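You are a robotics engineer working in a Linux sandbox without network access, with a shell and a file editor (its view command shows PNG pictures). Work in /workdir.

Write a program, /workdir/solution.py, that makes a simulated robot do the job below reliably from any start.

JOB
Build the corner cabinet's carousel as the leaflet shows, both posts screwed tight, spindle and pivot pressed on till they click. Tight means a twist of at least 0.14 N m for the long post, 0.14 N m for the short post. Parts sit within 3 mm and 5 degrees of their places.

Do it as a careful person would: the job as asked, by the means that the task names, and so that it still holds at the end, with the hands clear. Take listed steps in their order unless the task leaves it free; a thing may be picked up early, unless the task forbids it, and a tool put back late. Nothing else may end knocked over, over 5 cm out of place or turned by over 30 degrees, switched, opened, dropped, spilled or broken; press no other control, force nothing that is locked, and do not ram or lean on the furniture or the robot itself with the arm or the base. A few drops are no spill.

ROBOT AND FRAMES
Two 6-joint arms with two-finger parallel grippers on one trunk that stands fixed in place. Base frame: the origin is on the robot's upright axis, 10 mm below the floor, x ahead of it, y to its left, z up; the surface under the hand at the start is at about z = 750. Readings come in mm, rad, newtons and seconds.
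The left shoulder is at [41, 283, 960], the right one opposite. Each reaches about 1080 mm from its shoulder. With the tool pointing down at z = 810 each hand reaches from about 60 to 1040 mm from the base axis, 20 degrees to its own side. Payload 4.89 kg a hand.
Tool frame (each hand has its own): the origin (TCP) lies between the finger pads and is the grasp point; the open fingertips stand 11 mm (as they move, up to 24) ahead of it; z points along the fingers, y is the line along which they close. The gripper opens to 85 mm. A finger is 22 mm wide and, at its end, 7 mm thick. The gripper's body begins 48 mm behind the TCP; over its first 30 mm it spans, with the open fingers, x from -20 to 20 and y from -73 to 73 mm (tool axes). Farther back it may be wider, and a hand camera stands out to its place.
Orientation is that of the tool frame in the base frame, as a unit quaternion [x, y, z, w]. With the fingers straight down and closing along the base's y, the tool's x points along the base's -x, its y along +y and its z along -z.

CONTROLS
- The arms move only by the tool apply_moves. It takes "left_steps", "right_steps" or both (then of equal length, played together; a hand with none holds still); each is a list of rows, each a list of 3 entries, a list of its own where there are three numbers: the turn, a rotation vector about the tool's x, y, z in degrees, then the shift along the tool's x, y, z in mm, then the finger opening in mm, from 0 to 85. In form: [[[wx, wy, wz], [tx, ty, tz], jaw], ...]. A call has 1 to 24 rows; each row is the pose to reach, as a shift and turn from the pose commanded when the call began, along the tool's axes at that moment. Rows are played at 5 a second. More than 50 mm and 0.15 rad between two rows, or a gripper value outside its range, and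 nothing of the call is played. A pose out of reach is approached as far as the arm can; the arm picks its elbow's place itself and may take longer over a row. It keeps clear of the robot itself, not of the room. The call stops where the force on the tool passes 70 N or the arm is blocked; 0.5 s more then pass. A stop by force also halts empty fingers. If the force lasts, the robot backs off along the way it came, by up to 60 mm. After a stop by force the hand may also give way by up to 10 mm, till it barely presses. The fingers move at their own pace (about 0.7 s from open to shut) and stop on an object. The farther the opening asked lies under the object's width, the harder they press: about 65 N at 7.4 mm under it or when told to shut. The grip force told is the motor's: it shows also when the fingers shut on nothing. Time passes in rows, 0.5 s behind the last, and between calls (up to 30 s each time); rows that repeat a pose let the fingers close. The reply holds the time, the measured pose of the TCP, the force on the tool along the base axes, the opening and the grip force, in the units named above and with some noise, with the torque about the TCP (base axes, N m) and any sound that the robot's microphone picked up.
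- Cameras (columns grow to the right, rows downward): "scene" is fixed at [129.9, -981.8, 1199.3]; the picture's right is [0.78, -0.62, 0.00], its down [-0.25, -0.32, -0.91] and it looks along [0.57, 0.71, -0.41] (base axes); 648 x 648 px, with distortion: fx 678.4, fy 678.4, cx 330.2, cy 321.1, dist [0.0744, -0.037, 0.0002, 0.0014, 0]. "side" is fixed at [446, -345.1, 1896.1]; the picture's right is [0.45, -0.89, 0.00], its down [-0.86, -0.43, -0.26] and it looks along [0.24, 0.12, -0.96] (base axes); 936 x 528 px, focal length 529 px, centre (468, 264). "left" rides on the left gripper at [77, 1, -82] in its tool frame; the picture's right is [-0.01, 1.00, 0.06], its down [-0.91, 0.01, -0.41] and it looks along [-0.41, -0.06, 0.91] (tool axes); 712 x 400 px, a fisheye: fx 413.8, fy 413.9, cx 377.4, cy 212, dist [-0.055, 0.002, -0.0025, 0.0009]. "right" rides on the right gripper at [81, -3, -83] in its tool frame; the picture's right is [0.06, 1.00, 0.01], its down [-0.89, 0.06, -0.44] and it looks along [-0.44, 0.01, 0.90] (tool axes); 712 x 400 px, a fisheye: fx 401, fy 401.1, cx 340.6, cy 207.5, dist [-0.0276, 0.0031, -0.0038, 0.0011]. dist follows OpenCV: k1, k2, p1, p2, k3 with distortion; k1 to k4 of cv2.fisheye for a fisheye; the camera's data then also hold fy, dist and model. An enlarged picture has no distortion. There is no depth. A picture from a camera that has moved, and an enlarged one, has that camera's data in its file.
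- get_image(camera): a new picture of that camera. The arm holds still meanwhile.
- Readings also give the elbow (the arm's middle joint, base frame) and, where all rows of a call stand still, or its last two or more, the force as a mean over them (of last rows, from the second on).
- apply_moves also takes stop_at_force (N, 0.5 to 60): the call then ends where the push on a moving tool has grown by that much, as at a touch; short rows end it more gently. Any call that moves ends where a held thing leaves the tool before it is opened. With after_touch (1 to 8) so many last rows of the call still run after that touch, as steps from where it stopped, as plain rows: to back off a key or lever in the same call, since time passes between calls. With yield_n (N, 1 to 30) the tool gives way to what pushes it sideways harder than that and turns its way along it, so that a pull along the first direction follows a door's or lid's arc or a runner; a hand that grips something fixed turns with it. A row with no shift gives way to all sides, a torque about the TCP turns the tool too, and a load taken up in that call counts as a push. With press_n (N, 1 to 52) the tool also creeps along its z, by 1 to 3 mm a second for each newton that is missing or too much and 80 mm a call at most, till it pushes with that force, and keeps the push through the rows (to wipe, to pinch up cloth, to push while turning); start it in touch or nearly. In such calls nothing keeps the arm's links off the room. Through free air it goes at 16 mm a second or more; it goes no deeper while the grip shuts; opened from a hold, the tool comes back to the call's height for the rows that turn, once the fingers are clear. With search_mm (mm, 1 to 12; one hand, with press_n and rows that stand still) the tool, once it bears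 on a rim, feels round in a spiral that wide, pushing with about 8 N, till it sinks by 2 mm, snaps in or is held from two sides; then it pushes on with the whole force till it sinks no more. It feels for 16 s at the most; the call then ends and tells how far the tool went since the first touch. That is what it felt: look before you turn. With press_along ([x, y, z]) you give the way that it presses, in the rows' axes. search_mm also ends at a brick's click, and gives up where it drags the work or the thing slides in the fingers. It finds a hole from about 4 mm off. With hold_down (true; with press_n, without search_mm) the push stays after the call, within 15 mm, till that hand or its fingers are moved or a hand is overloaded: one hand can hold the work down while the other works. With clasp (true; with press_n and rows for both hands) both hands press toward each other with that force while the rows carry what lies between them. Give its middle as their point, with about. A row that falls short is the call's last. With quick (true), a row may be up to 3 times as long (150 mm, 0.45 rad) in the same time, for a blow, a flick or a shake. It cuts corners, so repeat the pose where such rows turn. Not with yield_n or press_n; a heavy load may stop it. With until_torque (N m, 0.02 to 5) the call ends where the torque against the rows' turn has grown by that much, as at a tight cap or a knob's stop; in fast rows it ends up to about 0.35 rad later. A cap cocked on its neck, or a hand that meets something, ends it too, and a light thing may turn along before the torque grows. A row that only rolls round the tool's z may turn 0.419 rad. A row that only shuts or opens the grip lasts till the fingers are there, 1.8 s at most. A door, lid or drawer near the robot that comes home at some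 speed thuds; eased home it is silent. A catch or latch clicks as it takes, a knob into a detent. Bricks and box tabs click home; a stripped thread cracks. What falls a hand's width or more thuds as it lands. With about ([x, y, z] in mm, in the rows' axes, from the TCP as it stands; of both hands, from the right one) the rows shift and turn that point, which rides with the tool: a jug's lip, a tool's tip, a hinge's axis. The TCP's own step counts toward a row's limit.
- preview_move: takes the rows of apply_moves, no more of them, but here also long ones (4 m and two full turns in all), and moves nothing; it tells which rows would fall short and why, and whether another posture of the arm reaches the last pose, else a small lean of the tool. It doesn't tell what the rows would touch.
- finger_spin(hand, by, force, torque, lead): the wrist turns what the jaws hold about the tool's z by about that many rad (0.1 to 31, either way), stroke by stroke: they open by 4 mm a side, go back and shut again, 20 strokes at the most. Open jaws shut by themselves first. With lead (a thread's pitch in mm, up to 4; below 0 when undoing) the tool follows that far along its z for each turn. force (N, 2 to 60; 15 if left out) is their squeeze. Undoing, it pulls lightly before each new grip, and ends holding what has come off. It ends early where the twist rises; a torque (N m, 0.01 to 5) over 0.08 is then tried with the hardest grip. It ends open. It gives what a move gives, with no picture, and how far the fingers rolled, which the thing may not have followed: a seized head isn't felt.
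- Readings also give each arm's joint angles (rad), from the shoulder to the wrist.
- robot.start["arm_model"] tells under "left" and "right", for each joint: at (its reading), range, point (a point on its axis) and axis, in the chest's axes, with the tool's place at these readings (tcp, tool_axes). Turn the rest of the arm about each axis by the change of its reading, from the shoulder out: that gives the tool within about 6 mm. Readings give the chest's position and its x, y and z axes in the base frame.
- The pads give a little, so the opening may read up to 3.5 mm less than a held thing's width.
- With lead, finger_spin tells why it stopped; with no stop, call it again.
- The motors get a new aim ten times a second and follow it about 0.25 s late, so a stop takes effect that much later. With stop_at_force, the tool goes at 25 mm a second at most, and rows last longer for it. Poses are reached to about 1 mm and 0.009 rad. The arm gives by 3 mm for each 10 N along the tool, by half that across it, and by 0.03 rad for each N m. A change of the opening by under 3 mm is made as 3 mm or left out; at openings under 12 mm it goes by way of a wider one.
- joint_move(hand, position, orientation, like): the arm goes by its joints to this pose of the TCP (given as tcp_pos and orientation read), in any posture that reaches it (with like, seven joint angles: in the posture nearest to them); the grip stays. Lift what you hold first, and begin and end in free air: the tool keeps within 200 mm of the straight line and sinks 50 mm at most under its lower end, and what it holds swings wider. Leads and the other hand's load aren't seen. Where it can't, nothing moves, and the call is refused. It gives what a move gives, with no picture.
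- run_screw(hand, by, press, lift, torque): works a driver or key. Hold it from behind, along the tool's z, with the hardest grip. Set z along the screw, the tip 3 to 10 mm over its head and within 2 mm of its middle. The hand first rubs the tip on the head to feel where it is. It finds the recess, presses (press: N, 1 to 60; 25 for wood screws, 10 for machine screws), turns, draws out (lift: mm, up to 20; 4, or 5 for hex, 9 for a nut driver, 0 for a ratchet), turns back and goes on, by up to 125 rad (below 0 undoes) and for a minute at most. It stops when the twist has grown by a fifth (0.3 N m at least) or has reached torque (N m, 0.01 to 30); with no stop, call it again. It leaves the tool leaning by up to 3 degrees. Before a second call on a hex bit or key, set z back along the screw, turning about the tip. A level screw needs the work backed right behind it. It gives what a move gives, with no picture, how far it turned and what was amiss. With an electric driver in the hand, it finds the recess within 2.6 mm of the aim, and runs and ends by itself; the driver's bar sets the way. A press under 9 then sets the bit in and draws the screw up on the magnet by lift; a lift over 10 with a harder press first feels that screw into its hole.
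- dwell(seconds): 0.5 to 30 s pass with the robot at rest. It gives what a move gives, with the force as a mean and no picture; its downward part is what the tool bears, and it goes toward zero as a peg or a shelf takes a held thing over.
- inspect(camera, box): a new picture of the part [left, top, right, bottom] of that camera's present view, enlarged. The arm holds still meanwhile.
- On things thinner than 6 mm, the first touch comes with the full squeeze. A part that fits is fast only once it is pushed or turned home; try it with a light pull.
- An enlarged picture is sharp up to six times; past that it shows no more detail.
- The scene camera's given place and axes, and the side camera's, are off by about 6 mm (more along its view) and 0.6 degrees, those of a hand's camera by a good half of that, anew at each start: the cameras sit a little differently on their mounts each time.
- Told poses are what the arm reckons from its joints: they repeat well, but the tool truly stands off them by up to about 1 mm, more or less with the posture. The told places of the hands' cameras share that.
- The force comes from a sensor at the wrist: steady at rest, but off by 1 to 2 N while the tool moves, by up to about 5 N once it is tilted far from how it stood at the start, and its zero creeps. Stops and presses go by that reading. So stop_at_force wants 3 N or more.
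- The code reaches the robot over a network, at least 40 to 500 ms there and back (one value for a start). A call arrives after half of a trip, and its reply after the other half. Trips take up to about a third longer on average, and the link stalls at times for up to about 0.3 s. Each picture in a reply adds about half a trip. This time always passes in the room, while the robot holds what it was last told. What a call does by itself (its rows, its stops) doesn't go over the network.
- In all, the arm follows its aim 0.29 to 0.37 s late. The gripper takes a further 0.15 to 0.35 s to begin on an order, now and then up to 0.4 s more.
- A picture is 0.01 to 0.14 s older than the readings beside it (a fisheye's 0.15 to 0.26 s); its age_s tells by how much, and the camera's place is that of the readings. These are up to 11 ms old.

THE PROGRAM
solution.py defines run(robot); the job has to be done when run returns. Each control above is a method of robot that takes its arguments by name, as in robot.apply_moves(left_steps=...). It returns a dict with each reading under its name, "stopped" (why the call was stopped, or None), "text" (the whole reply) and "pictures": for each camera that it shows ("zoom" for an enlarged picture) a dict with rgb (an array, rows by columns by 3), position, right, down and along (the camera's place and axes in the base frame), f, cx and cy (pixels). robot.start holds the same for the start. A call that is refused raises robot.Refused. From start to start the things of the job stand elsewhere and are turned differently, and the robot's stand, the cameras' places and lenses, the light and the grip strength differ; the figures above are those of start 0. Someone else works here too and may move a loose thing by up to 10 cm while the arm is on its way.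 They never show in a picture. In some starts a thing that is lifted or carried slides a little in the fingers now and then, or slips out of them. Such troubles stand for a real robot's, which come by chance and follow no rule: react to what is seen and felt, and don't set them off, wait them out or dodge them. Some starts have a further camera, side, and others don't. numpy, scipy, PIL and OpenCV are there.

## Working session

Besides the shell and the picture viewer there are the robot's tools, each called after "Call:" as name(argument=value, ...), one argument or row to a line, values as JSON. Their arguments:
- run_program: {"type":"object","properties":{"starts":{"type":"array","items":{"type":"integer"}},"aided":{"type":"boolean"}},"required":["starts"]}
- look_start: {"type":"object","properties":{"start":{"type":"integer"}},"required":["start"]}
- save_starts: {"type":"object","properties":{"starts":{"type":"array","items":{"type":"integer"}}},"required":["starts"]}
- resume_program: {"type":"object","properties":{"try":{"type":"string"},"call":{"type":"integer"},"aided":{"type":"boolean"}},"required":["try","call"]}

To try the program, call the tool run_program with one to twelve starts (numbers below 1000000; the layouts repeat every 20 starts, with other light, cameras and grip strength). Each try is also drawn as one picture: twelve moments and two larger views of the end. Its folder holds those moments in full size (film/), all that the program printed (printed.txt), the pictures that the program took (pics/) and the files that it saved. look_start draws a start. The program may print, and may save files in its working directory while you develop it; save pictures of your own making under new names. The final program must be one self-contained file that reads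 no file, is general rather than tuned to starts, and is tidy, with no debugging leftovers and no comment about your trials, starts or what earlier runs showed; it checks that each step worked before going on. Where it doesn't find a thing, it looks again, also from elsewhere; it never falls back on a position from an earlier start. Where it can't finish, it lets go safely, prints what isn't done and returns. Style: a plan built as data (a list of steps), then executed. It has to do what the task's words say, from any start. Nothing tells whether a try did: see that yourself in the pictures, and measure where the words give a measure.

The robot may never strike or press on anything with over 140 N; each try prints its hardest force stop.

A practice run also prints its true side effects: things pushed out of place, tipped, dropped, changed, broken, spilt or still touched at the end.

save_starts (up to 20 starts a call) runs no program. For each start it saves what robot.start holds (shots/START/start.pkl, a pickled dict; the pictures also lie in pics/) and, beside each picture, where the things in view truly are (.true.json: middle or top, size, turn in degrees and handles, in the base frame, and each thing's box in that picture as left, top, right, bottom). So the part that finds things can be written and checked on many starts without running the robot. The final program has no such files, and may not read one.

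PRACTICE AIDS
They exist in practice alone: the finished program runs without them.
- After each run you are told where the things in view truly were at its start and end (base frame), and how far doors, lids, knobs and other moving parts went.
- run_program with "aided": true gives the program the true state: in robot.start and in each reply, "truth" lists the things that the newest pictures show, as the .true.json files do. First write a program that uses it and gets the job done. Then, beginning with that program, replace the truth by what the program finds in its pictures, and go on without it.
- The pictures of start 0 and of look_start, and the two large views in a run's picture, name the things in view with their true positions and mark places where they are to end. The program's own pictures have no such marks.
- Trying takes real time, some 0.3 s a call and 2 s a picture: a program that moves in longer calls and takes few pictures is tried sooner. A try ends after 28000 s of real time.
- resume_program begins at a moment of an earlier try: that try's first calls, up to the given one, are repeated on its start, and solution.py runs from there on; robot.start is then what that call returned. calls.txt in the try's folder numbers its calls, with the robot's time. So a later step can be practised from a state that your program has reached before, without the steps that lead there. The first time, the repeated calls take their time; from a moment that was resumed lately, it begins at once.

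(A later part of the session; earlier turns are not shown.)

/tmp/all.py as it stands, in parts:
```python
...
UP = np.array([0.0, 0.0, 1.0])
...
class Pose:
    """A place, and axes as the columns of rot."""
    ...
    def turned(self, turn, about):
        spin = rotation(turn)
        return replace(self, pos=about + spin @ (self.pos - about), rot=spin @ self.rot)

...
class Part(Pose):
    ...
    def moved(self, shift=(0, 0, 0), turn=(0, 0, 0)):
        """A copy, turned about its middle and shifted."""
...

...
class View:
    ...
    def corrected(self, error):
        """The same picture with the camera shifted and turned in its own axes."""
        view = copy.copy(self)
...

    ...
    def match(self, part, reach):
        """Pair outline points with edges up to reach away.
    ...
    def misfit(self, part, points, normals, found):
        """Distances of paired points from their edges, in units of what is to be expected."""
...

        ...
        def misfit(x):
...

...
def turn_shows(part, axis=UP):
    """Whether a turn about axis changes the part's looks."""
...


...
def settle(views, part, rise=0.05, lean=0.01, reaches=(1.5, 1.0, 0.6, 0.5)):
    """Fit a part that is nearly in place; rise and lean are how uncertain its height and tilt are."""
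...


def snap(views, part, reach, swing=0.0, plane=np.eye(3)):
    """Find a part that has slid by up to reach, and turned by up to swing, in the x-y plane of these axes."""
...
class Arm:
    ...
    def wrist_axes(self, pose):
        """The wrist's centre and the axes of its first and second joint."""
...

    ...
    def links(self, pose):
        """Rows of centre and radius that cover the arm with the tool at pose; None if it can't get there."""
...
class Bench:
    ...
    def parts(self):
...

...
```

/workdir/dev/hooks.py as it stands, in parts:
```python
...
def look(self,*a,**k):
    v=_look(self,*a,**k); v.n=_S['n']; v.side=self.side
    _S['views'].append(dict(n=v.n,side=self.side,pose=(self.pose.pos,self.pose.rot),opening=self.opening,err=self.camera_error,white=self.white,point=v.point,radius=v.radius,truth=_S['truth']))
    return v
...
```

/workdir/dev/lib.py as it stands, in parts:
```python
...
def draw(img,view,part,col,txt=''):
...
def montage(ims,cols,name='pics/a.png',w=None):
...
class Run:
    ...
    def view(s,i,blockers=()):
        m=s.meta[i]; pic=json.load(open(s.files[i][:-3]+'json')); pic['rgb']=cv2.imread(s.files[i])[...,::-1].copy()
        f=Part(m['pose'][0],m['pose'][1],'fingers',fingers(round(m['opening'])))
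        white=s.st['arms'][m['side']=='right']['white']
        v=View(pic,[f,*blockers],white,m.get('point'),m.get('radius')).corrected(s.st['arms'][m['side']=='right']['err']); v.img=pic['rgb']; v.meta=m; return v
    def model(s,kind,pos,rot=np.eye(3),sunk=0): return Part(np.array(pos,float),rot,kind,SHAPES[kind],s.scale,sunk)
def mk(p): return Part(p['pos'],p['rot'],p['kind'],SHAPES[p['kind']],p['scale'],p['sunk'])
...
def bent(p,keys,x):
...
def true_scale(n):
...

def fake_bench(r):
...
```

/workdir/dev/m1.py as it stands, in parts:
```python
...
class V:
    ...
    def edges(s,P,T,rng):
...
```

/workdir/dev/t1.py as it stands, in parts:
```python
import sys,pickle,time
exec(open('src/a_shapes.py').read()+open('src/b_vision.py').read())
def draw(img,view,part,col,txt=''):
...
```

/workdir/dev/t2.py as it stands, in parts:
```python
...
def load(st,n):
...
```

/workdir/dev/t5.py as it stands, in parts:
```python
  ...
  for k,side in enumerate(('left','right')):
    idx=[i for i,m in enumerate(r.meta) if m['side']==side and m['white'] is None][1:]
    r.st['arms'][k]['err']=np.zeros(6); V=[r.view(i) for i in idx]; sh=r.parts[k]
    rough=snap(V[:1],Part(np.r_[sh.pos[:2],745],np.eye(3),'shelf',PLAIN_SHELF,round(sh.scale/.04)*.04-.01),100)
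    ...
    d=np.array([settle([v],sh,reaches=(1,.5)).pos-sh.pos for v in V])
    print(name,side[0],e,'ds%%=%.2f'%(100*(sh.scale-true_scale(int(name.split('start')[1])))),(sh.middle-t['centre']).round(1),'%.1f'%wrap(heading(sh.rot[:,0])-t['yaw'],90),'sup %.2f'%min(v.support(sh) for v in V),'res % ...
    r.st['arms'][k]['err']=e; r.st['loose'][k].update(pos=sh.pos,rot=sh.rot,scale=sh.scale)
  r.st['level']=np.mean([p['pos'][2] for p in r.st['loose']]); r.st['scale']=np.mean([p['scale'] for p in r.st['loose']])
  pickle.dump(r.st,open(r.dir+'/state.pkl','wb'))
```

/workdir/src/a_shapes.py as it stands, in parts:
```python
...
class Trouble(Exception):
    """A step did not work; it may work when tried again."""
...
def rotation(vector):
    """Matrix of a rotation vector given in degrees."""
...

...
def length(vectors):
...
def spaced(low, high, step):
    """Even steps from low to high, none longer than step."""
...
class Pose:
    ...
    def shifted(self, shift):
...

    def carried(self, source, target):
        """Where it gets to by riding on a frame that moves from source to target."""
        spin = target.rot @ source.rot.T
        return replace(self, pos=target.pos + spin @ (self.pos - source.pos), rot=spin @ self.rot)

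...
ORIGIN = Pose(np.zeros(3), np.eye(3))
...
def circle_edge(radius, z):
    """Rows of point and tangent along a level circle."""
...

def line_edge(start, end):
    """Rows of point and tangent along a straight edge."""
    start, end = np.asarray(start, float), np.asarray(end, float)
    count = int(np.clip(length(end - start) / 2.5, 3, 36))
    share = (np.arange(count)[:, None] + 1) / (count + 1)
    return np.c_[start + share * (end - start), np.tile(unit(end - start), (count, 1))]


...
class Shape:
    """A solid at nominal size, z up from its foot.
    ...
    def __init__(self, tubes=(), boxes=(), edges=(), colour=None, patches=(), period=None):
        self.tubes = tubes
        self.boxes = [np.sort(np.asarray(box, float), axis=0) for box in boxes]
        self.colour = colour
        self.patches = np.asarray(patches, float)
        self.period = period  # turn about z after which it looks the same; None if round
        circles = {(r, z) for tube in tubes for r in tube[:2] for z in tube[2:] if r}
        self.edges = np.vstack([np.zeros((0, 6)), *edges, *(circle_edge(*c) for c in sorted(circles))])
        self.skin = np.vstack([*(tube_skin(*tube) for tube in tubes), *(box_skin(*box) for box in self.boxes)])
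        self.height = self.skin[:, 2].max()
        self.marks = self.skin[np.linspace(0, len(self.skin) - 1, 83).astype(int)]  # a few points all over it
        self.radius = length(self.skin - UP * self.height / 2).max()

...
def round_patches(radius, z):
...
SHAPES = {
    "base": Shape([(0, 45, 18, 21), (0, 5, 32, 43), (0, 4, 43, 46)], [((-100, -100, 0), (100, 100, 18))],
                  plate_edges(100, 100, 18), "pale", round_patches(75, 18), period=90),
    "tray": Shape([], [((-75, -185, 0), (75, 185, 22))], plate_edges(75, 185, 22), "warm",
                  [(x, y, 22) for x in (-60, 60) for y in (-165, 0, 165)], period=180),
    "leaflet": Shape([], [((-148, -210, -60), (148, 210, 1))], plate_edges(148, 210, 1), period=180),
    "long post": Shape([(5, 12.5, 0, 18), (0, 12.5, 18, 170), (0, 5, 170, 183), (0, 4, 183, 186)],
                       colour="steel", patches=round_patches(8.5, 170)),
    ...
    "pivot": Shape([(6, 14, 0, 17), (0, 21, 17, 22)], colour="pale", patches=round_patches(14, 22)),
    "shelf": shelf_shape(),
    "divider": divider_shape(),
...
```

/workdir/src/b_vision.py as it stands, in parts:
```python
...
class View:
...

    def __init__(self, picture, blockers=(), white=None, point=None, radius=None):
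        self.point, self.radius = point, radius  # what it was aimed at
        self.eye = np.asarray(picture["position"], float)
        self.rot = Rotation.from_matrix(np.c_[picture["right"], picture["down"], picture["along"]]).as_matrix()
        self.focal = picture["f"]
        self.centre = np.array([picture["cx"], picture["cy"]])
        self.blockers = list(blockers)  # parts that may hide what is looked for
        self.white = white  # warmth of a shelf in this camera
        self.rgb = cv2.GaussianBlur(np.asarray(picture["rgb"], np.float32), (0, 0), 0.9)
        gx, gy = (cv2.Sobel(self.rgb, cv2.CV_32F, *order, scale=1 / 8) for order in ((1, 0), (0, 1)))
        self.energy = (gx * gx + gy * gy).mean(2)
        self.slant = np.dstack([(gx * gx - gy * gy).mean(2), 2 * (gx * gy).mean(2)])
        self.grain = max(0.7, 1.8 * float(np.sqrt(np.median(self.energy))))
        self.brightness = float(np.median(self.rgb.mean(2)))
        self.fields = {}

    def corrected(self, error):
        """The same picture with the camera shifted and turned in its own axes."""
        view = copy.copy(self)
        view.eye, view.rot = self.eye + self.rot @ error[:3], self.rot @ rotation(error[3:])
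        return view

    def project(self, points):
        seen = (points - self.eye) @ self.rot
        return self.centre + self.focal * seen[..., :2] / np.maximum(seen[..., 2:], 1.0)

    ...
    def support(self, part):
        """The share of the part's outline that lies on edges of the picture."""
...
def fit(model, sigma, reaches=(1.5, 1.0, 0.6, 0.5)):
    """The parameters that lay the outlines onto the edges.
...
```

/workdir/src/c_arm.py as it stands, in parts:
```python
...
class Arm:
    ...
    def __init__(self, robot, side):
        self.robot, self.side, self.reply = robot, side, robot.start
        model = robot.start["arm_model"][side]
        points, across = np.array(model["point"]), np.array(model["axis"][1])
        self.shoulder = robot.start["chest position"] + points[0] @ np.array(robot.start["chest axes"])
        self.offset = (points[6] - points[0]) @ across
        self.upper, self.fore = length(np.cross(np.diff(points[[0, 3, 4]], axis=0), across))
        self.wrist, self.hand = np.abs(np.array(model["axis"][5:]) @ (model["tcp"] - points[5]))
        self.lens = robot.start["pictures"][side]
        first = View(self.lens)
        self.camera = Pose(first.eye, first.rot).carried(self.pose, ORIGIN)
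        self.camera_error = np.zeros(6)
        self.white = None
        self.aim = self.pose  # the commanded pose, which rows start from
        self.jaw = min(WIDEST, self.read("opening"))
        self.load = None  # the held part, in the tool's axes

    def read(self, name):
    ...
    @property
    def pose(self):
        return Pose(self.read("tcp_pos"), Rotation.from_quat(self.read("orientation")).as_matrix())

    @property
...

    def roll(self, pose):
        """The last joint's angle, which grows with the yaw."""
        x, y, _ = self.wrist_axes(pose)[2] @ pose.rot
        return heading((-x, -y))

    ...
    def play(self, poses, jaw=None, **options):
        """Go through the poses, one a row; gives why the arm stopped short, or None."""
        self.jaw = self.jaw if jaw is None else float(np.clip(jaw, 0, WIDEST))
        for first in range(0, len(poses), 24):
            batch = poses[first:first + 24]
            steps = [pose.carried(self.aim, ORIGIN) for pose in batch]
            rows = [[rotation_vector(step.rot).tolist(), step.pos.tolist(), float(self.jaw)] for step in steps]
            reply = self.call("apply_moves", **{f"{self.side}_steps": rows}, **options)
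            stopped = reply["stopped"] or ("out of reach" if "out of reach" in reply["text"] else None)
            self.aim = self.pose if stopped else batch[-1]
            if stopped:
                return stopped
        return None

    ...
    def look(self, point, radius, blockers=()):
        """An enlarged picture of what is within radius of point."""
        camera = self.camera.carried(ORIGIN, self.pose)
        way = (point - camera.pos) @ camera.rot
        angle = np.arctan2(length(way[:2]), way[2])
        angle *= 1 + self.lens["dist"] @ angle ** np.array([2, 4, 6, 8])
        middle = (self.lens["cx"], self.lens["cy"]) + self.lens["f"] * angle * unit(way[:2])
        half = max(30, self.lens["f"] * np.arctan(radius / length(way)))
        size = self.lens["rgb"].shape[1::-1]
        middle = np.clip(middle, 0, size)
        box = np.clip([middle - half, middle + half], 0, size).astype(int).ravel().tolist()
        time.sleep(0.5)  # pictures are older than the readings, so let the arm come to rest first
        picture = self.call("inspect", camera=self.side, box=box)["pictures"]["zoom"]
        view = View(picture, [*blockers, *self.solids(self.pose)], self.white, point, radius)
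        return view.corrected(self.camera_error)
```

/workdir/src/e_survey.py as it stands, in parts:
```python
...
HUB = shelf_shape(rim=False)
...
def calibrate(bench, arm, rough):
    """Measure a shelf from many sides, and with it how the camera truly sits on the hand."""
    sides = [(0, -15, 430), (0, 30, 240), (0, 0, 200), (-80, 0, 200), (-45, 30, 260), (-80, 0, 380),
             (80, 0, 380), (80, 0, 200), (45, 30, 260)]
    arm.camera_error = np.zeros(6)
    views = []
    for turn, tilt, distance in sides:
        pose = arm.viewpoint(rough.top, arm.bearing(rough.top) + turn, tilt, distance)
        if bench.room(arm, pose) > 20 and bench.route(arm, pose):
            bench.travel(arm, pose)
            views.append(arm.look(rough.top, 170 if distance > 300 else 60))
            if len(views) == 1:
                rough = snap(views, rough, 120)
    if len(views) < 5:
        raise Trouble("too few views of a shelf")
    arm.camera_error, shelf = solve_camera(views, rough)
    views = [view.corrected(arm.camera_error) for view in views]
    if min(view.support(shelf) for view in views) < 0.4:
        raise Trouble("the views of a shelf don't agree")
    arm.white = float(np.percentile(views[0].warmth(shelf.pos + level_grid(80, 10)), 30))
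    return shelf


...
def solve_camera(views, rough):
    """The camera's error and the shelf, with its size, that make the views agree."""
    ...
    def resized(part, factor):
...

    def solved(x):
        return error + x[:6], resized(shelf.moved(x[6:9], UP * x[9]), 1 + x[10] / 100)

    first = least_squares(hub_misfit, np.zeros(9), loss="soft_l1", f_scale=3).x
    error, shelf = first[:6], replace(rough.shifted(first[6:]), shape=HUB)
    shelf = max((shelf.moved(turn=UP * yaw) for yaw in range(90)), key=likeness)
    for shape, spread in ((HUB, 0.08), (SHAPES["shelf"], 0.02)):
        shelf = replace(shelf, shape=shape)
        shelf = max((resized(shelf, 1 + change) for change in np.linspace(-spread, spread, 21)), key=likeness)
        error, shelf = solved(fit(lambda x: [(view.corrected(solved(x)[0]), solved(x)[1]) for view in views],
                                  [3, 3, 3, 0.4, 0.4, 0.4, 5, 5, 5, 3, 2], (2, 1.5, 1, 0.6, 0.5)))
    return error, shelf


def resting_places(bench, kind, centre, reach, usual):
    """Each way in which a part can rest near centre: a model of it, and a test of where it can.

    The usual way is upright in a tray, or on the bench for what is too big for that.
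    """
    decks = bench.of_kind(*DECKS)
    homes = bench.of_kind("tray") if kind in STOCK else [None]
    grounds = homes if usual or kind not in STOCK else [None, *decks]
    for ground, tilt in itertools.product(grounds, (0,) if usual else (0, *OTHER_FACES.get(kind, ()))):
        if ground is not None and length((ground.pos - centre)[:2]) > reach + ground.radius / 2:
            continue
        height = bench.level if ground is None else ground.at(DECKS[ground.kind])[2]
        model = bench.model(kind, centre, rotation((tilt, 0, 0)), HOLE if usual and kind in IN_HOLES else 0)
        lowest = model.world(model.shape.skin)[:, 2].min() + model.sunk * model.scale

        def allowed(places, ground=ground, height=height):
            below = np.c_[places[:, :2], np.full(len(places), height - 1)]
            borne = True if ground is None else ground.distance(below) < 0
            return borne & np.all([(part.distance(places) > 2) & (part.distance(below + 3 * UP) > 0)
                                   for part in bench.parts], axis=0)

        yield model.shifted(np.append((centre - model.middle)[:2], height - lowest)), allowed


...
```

```bash
cd /workdir && cat > dev/t8.py <<'E'
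from lib import *
def twists(arm,pose):
    L=arm.links(pose)[:,:3]; c,a,b=arm.wrist_axes(pose)
    return [(UP,arm.shoulder),(a,arm.shoulder),(a,L[0]),(a,L[8]),(b,c)]
for name in sys.argv[1:]:
  r=Run(name); b=fake_bench(r)
  for k,side in enumerate(('left','right')):
    idx=[i for i,m in enumerate(r.meta) if m['side']==side and m['white'] is None][1:10]
    sh=[p for p in r.parts if p.kind=='shelf'][k]; top=sh.top; sh.scale=true_scale(int(name.split('start')[1])); sh.pos+=top-sh.top
    V=[r.view(i) for i in idx]; PP=[]
    for v in V:
        ps=[settle([v],snap([v],sh.moved(turn=UP*a),4),rise=5,lean=3,reaches=(2,2,1,1,.5)) for a in(-1,0,1)]; p=max(ps,key=v.support); PP.append(v.match(p,.5)[:3])
    poses=[Pose(*v.meta['pose']) for v in V]
    out=[]
    for TW in ([[] for p in poses],[[(np.eye(3)[i],p.pos) for i in(0,1)] for p in poses],[twists(b.arms[k],p)[3:] for p in poses],[twists(b.arms[k],p) for p in poses]):
        def f(x):
            R=[x[11:]/.3]; p=replace(sh.moved(x[6:9],UP*x[9]),scale=sh.scale+x[10]/100)
            for v,pp,tw in zip(V,PP,TW):
                w=v.corrected(x[:6]); c=Pose(w.eye,w.rot)
                for (ax,pt),d in zip(tw,x[11:]): c=c.turned(ax*d,pt)
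                w.eye,w.rot=c.pos,c.rot; R.append(w.misfit(p,*pp))
            return np.concatenate(R)
        s=least_squares(f,np.zeros(11+len(TW[0])),loss='cauchy',f_scale=1.5,diff_step=None,x_scale='jac',max_nfev=15); out.append('%.0f %s'%(s.cost,s.x[11:]))
    own=sum((1.125*np.log1p((v.misfit(max([settle([v],snap([v],sh.moved(turn=UP*a),4),rise=5,lean=3,reaches=(2,2,1,1,.5)) for a in(-1,0,1)],key=v.support),*pp)/1.5)**2)).sum() for v,pp in zip(V,PP))
    print(name,side[0],' | '.join(out),'own %.0f'%own,flush=True)
E
(python3 dev/t8.py 009_start7 009_start12 008_start1 > /tmp/o1 2>&1 & python3 dev/t8.py 009_start8 008_start14 008_start5 > /tmp/o2 2>&1; wait; cat /tmp/o1 /tmp/o2)
```

```text
009_start7 l 5759 [] | 3816 [-0.35  0.34] | 2199 [ 0.17 -0.32] | 2099 [-1.99 -0.12  0.02  0.21 -0.33] own 1723
009_start7 r 1697 [] | 1607 [-0.07 -0.  ] | 1509 [-0.04 -0.06] | 1464 [ 0.18  0.13 -0.11 -0.05 -0.05] own 1264
009_start12 l 2295 [] | 1865 [-0.05  0.13] | 1679 [ 0.14 -0.03] | 1658 [-0.07 -0.02  0.04  0.12 -0.04] own 1261
009_start12 r 1959 [] | 1662 [-0.05  0.09] | 1679 [ 0.07 -0.04] | 1669 [ 0.15  0.04 -0.    0.06 -0.05] own 1391
008_start1 l 1943 [] | 1696 [0.08 0.05] | 1657 [0.07 0.03] | 1599 [0.04 0.08 0.   0.05 0.04] own 1350
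008_start1 r 2185 [] | 2134 [ 0.04 -0.02] | 2100 [-0.05  0.02] | 1951 [ 0.61 -0.12 -0.01 -0.01  0.03] own 1567
009_start8 l 2057 [] | 1862 [0.07 0.06] | 1964 [0.05 0.01] | 1899 [ 0.15  0.06 -0.08  0.07  0.02] own 1509
009_start8 r 1921 [] | 1733 [ 0.07 -0.05] | 1604 [0.02 0.05] | 1536 [-0.06  0.04  0.03  0.    0.05] own 1426
008_start14 l 2372 [] | 1585 [-0.18  0.07] | 1586 [ 0.06 -0.13] | 1523 [-0.58  0.   -0.08  0.07 -0.15] own 1368
008_start14 r 2418 [] | 2394 [-0.01  0.03] | 2314 [0.06 0.03] | 2229 [ 0.28  0.2  -0.05  0.03  0.01] own 1521
008_start5 l 1843 [] | 1807 [ 0.01 -0.03] | 1807 [-0.01  0.02] | 1551 [ 0.08 -0.19  0.16 -0.04 -0.01] own 1357
008_start5 r 1843 [] | 1780 [ 0.05 -0.01] | 1738 [-0.02  0.04] | 1727 [-0.08 -0.07  0.04 -0.02  0.04] own 1503
```

```bash
cd /workdir && python3 - <<'E'
s=open('src/b_vision.py').read()
s=s.replace('''white=None, point=None, radius=None):
''','''white=None, point=None, radius=None, hinges=()):
''')
s=s.replace('''        self.blockers = list(blockers)''','''        self.hinges = hinges  # the wrist joints that carry the camera
        self.blockers = list(blockers)''')
a=s.index('    def corrected'); b=s.index('    def project')
s=s[:a]+'''    def corrected(self, error):
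        """The same picture with the camera shifted and turned in its own axes, and the wrist bent."""
        camera = Pose(self.eye + self.rot @ error[:3], self.rot @ rotation(error[3:6])).bent(self.hinges, error[6:])
        view = copy.copy(self)
        view.eye, view.rot = camera.pos, camera.rot
        return view

'''+s[b:]
open('src/b_vision.py','w').write(s)
s=open('src/a_shapes.py').read()
s=s.replace('''    def carried(self''','''    def bent(self, hinges, turns):
        """Turned about each of the hinges, which are pairs of axis and point."""
        pose = self
        for (axis, point), turn in zip(hinges, turns):
            pose = pose.turned(axis * turn, point)
        return pose

    def carried(self''')
open('src/a_shapes.py','w').write(s)
s=open('src/c_arm.py').read()
s=s.replace('''        self.camera = Pose(first.eye, first.rot).carried(self.pose, ORIGIN)
        self.camera_error = np.zeros(6)
''','''        self.camera = Pose(first.eye, first.rot).carried(self.told, ORIGIN)
        self.error = np.zeros(8)  # of the camera's place and axes, and of two wrist joints
''')
s=s.replace('''    def pose(self):
        return Pose(self.read("tcp_pos"), Rotation.from_quat(self.read("orientation")).as_matrix())
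''','''    def told(self):
        return Pose(self.read("tcp_pos"), Rotation.from_quat(self.read("orientation")).as_matrix())

    @property
    def pose(self):
        """Where the tool truly is."""
        return self.told.bent(self.hinges(self.told), self.error[6:])

    def to_tell(self, pose):
        """What the arm has to be told for the tool to get to pose."""
        return pose.bent(self.hinges(pose), -self.error[6:])

    def set_error(self, error):
        self.aim, self.error = self.aim.bent(self.hinges(self.aim), (error - self.error)[6:]), error
''')
s=s.replace('''    def roll(self''','''    def hinges(self, pose):
        centre, across, bend = self.wrist_axes(pose)
        return [(bend, centre), (across, centre - self.wrist * bend)]

    def roll(self''')
s=s.replace("steps = [pose.carried(self.aim, ORIGIN) for pose in batch]","steps = [self.to_tell(pose).carried(self.to_tell(self.aim), ORIGIN) for pose in batch]")
s=s.replace('''self.white, point, radius)
        return view.corrected(self.camera_error)''','''self.white, point, radius, self.hinges(self.told))
        return view.corrected(self.error)''')
open('src/c_arm.py','w').write(s)
s=open('src/e_survey.py').read()
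s=s.replace("    arm.camera_error = np.zeros(6)\n","    arm.set_error(np.zeros(8))\n")
s=s.replace('''    arm.camera_error, shelf = solve_camera(views, rough)
    views = [view.corrected(arm.camera_error) for view in views]
    if min(view.support(shelf) for view in views) < 0.4:
        raise Trouble("the views of a shelf don't agree")
''','''    error, shelf = solve_camera(views, rough)
    views = [view.corrected(error) for view in views]
    if min(view.support(shelf) for view in views) < 0.55:
        raise Trouble("the views of a shelf don't agree")
    arm.set_error(error)
''')
s=s.replace("how the camera truly sits on the hand","how camera and wrist truly sit")
a=s.index('    def solved(x)'); b=s.index('def resting_places')
s=s[:a]+'''    def solved(x):
        return error + x[:8], resized(shelf.moved(x[8:11], UP * x[11]), 1 + x[12] / 100)

    first = least_squares(hub_misfit, np.zeros(9), loss="soft_l1", f_scale=3).x
    error, shelf = np.append(first[:6], (0, 0)), rough.shifted(first[6:])
    sigma = [3, 3, 3, 0.4, 0.4, 0.4, 0.2, 0.2, 5, 5, 5, 3, 2]
    for shape, swing, spread in ((HUB, 45, 0.08), (HUB, 3, 0.02), (SHAPES["shelf"], 3, 0.02)):
        shelf = replace(shelf, shape=shape)
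        shelf = max((shelf.moved(turn=UP * yaw) for yaw in spaced(-swing, swing, 0.3 + swing / 50)), key=likeness)
        shelf = max((resized(shelf, 1 + change) for change in np.linspace(-spread, spread, 15)), key=likeness)
        error, shelf = solved(fit(lambda x: [(view.corrected(solved(x)[0]), solved(x)[1]) for view in views],
                                  sigma, (2, 1.5, 1, 0.6, 0.5)))
    return error, shelf


'''+s[b:]
open('src/e_survey.py','w').write(s)
s=open('dev/hooks.py').read()
s=s.replace('camera_error','error').replace("white=self.white,point","hinges=v.hinges,white=self.white,point")
open('dev/hooks.py','w').write(s)
s=open('dev/lib.py').read()
s=s.replace("m.get('radius')).corrected","m.get('radius'),m.get('hinges') or s.arm(m['side']).hinges(Pose(*m['pose']))).corrected")
s=s.replace("    def model(s,kind","""    def arm(s,side):
        if not hasattr(s,'b'): s.b=fake_bench(s)
        return s.b.arms[side=='right']
    def model(s,kind""")
open('dev/lib.py','w').write(s)
s=open('dev/t5.py').read()
s=s.replace("is None][1:]","is None][1:10]").replace("np.zeros(6)","np.zeros(8)").replace("sh=r.parts[k]","sh=mk(r.st['loose'][k])").replace("for p in r.st['loose']]","for p in r.st['loose'][:2]]").replace("side[0],e,","side[0],e[6:],")
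open('dev/t5.py','w').write(s)
E
time (python3 dev/t5.py 009_start12 008_start1 008_start5 009_start7 > /tmp/o1 & python3 dev/t5.py 009_start8 008_start14 008_start18 > /tmp/o2; wait; cat /tmp/o1 /tmp/o2)
cat > dev/t9.py <<'E'
from lib import *
ims=[]
for name in sys.argv[2:]:
    r=Run(name)
    for i,idx in pickle.load(open(r.dir+'/close.pkl','rb')):
        p=r.parts[i]; p.scale=r.scale; V=[r.view(j,[q for q in r.parts if q is not p]) for j in idx]
        q=settle(V,snap(V,p,12,6),rise=1.5)
        pairs=[settle(W,snap(W,p,12,6),rise=1.5).pos-q.pos for W in (V[:2],V[1:])]
        print(name,p.kind,'z %.1f'%((q.pos[2]-r.level)/r.scale),np.array([v.support(q) for v in V]),length(np.array(pairs)))
        if p.kind in sys.argv[1].split(','):
            for v in V[:2]: v.img=(255*(v.img/255)**.6).astype(np.uint8); draw(v.img,v,q,(255,0,255)); ims.append(v.img[120:600,120:600])
montage(ims,4,w=400)
E
python3 dev/t9.py "spindle,short post,long post" 009_start12 009_start7
```

```text
009_start12 l [-0.03  0.15] ds%=-0.04 [ 0.2  0.1 -0.2] -0.0 sup 0.75 res 0.27
009_start12 r [-0.04  0.07] ds%=-0.04 [-0.1 -0.4 -0.3] -0.2 sup 0.78 res 0.18
008_start1 l [0.03 0.08] ds%=0.03 [ 0.2  0.8 -0.3] -0.3 sup 0.81 res 0.20
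008_start1 r [ 0.02 -0.06] ds%=-0.03 [ 0.1 -0.1 -1.2] 0.3 sup 0.77 res 0.38
008_start5 l [ 0.02 -0.  ] ds%=0.17 [-0.3  0.7 -0.6] 0.3 sup 0.78 res 0.30
008_start5 r [ 0.03 -0.02] ds%=0.17 [ 0.2 -0.3 -0.3] -0.0 sup 0.78 res 0.17
009_start7 l [-0.31  0.17] ds%=0.02 [-0.4 -0.2 -1. ] 0.1 sup 0.78 res 0.24
009_start7 r [-0.07 -0.05] ds%=0.05 [-0.   0.1 -0.4] 0.0 sup 0.75 res 0.21
009_start8 l [0.01 0.04] ds%=0.03 [-0.5  0.2 -0.8] -0.1 sup 0.75 res 0.31
009_start8 r [0.05 0.03] ds%=0.12 [ 0.4  0.3 -0.5] 0.1 sup 0.78 res 0.16
008_start14 l [-0.12  0.05] ds%=0.16 [ 0.2 -0.2 -1.2] 0.0 sup 0.78 res 0.28
008_start14 r [0.04 0.07] ds%=0.18 [-0.4  0.2 -0.1] -0.3 sup 0.73 res 0.47
008_start18 l [-0.04 -0.08] ds%=0.32 [ 0.5 -0.1 -0.7] -0.0 sup 0.78 res 0.29
008_start18 r [-0.    0.06] ds%=0.21 [-0.4  0.3  0. ] 0.3 sup 0.78 res 0.17
009_start12 long post z 2.3 [0.89 0.79 0.78] [0.29 0.14]
009_start12 sleeve z -0.5 [0.81 0.78 0.79] [0.29 0.13]
009_start12 bearing z 22.0 [0.73 0.65 0.7 ] [1.68 1.05]
009_start12 divider z 4.2 [0.82 0.86 0.76] [0.56 0.09]
009_start12 lock ring z 21.5 [0.81 0.74 0.71] [0.11 0.17]
009_start12 short post z 12.5 [0.67 0.72 0.77] [0.07 0.23]
009_start12 pivot z 23.0 [0.99 0.85 0.86] [0.1  0.07]
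009_start12 spindle z 10.9 [0.55 0.43 0.54] [0.53 0.45]
009_start12 base z 0.1 [0.82 0.84 0.81] [0.04 0.12]
009_start7 long post z 2.2 [0.9  0.77 0.75] [0.11 2.46]
009_start7 sleeve z 3.3 [0.85 0.85 0.83] [0.12 0.05]
009_start7 bearing z 22.1 [0.84 0.73 0.75] [0.14 0.08]
009_start7 divider z 4.1 [0.91 0.84 0.84] [0.05 0.05]
009_start7 lock ring z 21.6 [0.68 0.72 0.77] [0.35 0.15]
009_start7 short post z 5.2 [0.74 0.8  0.8 ] [0.41 0.33]
009_start7 pivot z 23.0 [0.99 0.92 0.91] [0.23 0.52]
009_start7 spindle z 6.3 [0.49 0.55 0.38] [0.15 1.  ]
009_start7 base z 0.5 [0.8  0.84 0.77] [0.03 0.1 ]
real	1m13.168s
user	2m3.812s
sys	0m0.725s
```

View /workdir/pics/a.png

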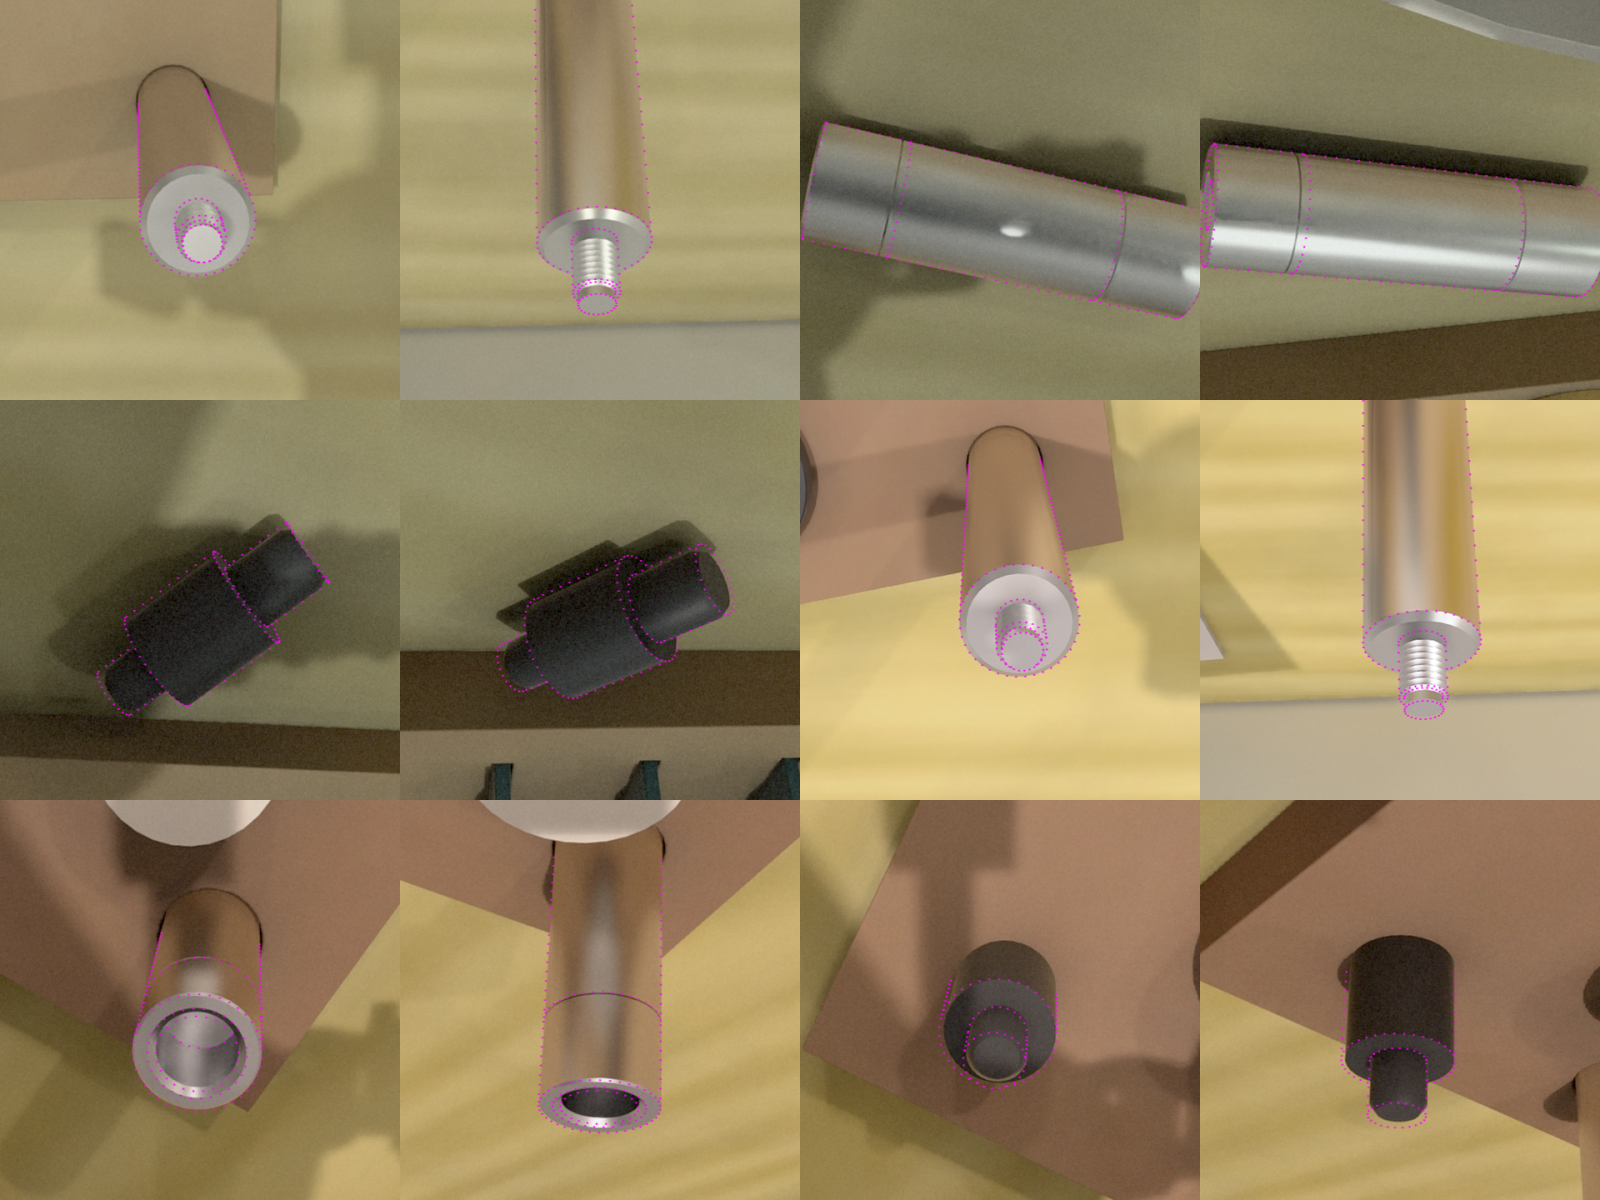

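```bash
cd /workdir && python3 - <<'E'
s=open('src/a_shapes.py').read()
a=s.index('    "long post": Shape'); b=s.index('    "shelf": shelf_shape')
s=s[:a]+'''    "long post": Shape([(5, 12.5, 0, 18), (0, 12.5, 18, 168.5), (0, 5, 170, 183)], [], circles((11, 170), (3.8, 186)),
                       "steel", round_patches(8.5, 170)),
    "short post": Shape([(5, 12.5, 0, 18), (0, 12.5, 18, 64), (9.6, 12.5, 64, 84)], [], circles((8.1, 82.5)),
                        "steel", round_patches(10.5, 84)),
    "bearing": Shape([(14.6, 26, 0, 10)], [], circles((13.2, 8.5)), "warm", round_patches(20, 10)),
    "lock ring": Shape([(14.6, 31, 0, 12)], [], circles((13.2, 10.5)), "dark", round_patches(23, 12)),
    "sleeve": Shape([(13.4, 17, 0, 100)], [], [], "dark", round_patches(12, 98)),
    "spindle": Shape([(0, 7.8, 1.5, 16), (0, 11.5, 16, 40), (0, 6, 40, 50.5)], [], circles((6.3, 0), (4.5, 52)),
                     "dark", round_patches(7, 36)),
    "pivot": Shape([(6, 14, 0, 18), (0, 21, 18, 23)], [], [], "pale", round_patches(14, 23)),
'''+s[b:]
s=s.replace('''def line_edge(''','''def circles(*rings):
    return [circle_edge(radius, z) for radius, z in rings]


def line_edge(''')
s=s.replace('''        circles = {(r, z) for tube in tubes for r in tube[:2] for z in tube[2:] if r}
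        self.edges = np.vstack([np.zeros((0, 6)), *edges, *(circle_edge(*c) for c in sorted(circles))])''','''        rims = {(r, z) for tube in tubes for r in tube[:2] for z in tube[2:] if r}
        self.edges = np.vstack([np.zeros((0, 6)), *edges, *circles(*sorted(rims))])''')
s=s.replace("self.height = self.skin[:, 2].max()","self.height = np.append(self.skin[:, 2], self.edges[:, 2]).max()")
open('src/a_shapes.py','w').write(s)
E
cat > dev/t10.py <<'E'
from lib import *
import collections
X=collections.defaultdict(list); K={}
for name in sys.argv[1:]:
    r=Run(name)
    for i,idx in pickle.load(open(r.dir+'/close.pkl','rb')):
        p=r.parts[i]; p.scale=r.scale; V=[r.view(j,[q for q in r.parts if q is not p and q.kind!='tray']) for j in idx]
        if p.kind=='spindle' and p.sunk: p.sunk=16
        E=p.shape.edges
        if p.kind=='divider': keys=[('x',55.3),('x',42.8),('x',35.2),('y',2),('z',35.5)]
        else: keys=[('r',float(v)) for v in np.unique(length(E[:,:2]).round(3)) if v<50]+[('z',float(v)) for v in np.unique(E[:,2].round(3)) if (abs(E[:,2]-v)<.001).sum()>20]
        q=settle(V,snap(V,p,12,6),rise=1.5)
        if p.upright:
            z={'spindle':6,'base':0,'bearing':22,'lock ring':22,'pivot':22}.get(p.kind,4 if p.sunk else 0); off=(q.pos[2]-r.level)/r.scale-z
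        else: off=0
        x=fit(lambda x:[(v,bent(q.moved(x[:3],UP*x[3]),keys,x[4:])) for v in V],[5,5,.02 if p.upright else 2,3 if turn_shows(p) else .01]+[1]*len(keys),(1,.7,.5,.4))
        X[p.kind].append([v+d+(off if a=='z' else 0) if d else np.nan for (a,v),d in zip(keys,x[4:])]); K[p.kind]=keys
for k in X: print(k,' '.join(f'{a}{v}' for a,v in K[k])); print(np.array(X[k]).round(1))
E
python3 dev/t10.py 009_start12 009_start7 009_start8;  python3 dev/t9.py "bearing,lock ring,sleeve,base,pivot,divider" 009_start8 >/dev/null
```

```text
long post r3.8 r5.0 r11.0 r12.5 z0.0 z18.0 z168.5 z170.0 z183.0 z186.0
[[  4.    5.   11.6  12.4   nan  16.5 168.4 167.6 181.1 184. ]
 [  4.1   4.9  11.   12.5   nan  17.1 168.2 169.7 183.  185.8]
 [  3.4   4.8  11.   12.5   nan   nan 168.3 169.9 182.3 185.8]]
sleeve r13.4 r17.0 z0.0 z100.0
[[13.  16.9  0.5 99.6]
 [13.1 16.9  nan 99.3]
 [12.9 16.9  nan 99.6]]
bearing r13.2 r14.6 r26.0 z0.0 z8.5 z10.0
[[13.1 14.6 25.5 -0.5  8.6 10.1]
 [13.1 14.6 25.5 -0.3  8.9 10.4]
 [13.1 14.6 25.5  0.4  9.1 10.5]]
divider x55.3 x42.8 x35.2 y2 z35.5
[[55.1 41.9 34.9  1.8 36.1]
 [55.1 42.  34.3  2.  36.1]
 [55.2 42.3 35.1  1.9 36.3]]
lock ring r13.2 r14.6 r31.0 z0.0 z10.5 z12.0
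[[13.1 14.6 30.9  0.1 10.5 11.6]
 [13.  14.7 30.8 -0.4 10.6 11.8]
 [13.1 14.6 30.9  1.1 11.4 12.5]]
short post r5.0 r8.1 r9.6 r12.5 z0.0 z18.0 z64.0 z82.5 z84.0
[[ 5.   8.2  9.6 12.5 -0.4 18.  64.3 82.6 84. ]
 [ nan  8.   9.6 12.5  nan 18.5 65.5 83.8 85.1]
 [ nan  8.   9.6 12.5  nan 17.5 65.4 83.9 85.2]]
pivot r6.0 r14.0 r21.0 z0.0 z18.0 z23.0
[[ nan 13.9 21.  -0.  17.9 23. ]
 [ nan 14.  21.  -0.  17.9 23. ]
 [ nan  nan 20.9  nan 18.9 23.9]]
spindle r4.5 r6.0 r6.3 r7.8 r11.5 z0.0 z1.5 z16.0 z40.0 z50.5 z52.0
[[ 4.1  6.   6.4  7.7 11.5 -0.1  nan 15.9 40.  50.6 52.1]
 [ 4.5  5.9  nan  nan 11.5  nan  nan 16.3 40.3 50.9 52.3]
 [ 4.5  5.2  6.3  7.3 11.4 -0.   1.1 15.9 39.9 51.3 51.8]]
base r4.0 r5.0 r45.0 z0.0 z18.0 z21.0 z32.0 z43.0 z46.0
[[ 4.   4.9 44.9  nan  nan 21.3 32.  43.5 46.3]
 [ 4.   4.9 44.9  nan 18.3 21.5 32.4 43.7 46.6]
 [ 3.9  5.  45.   nan 17.7 21.2 31.9 43.9 46.2]]
```

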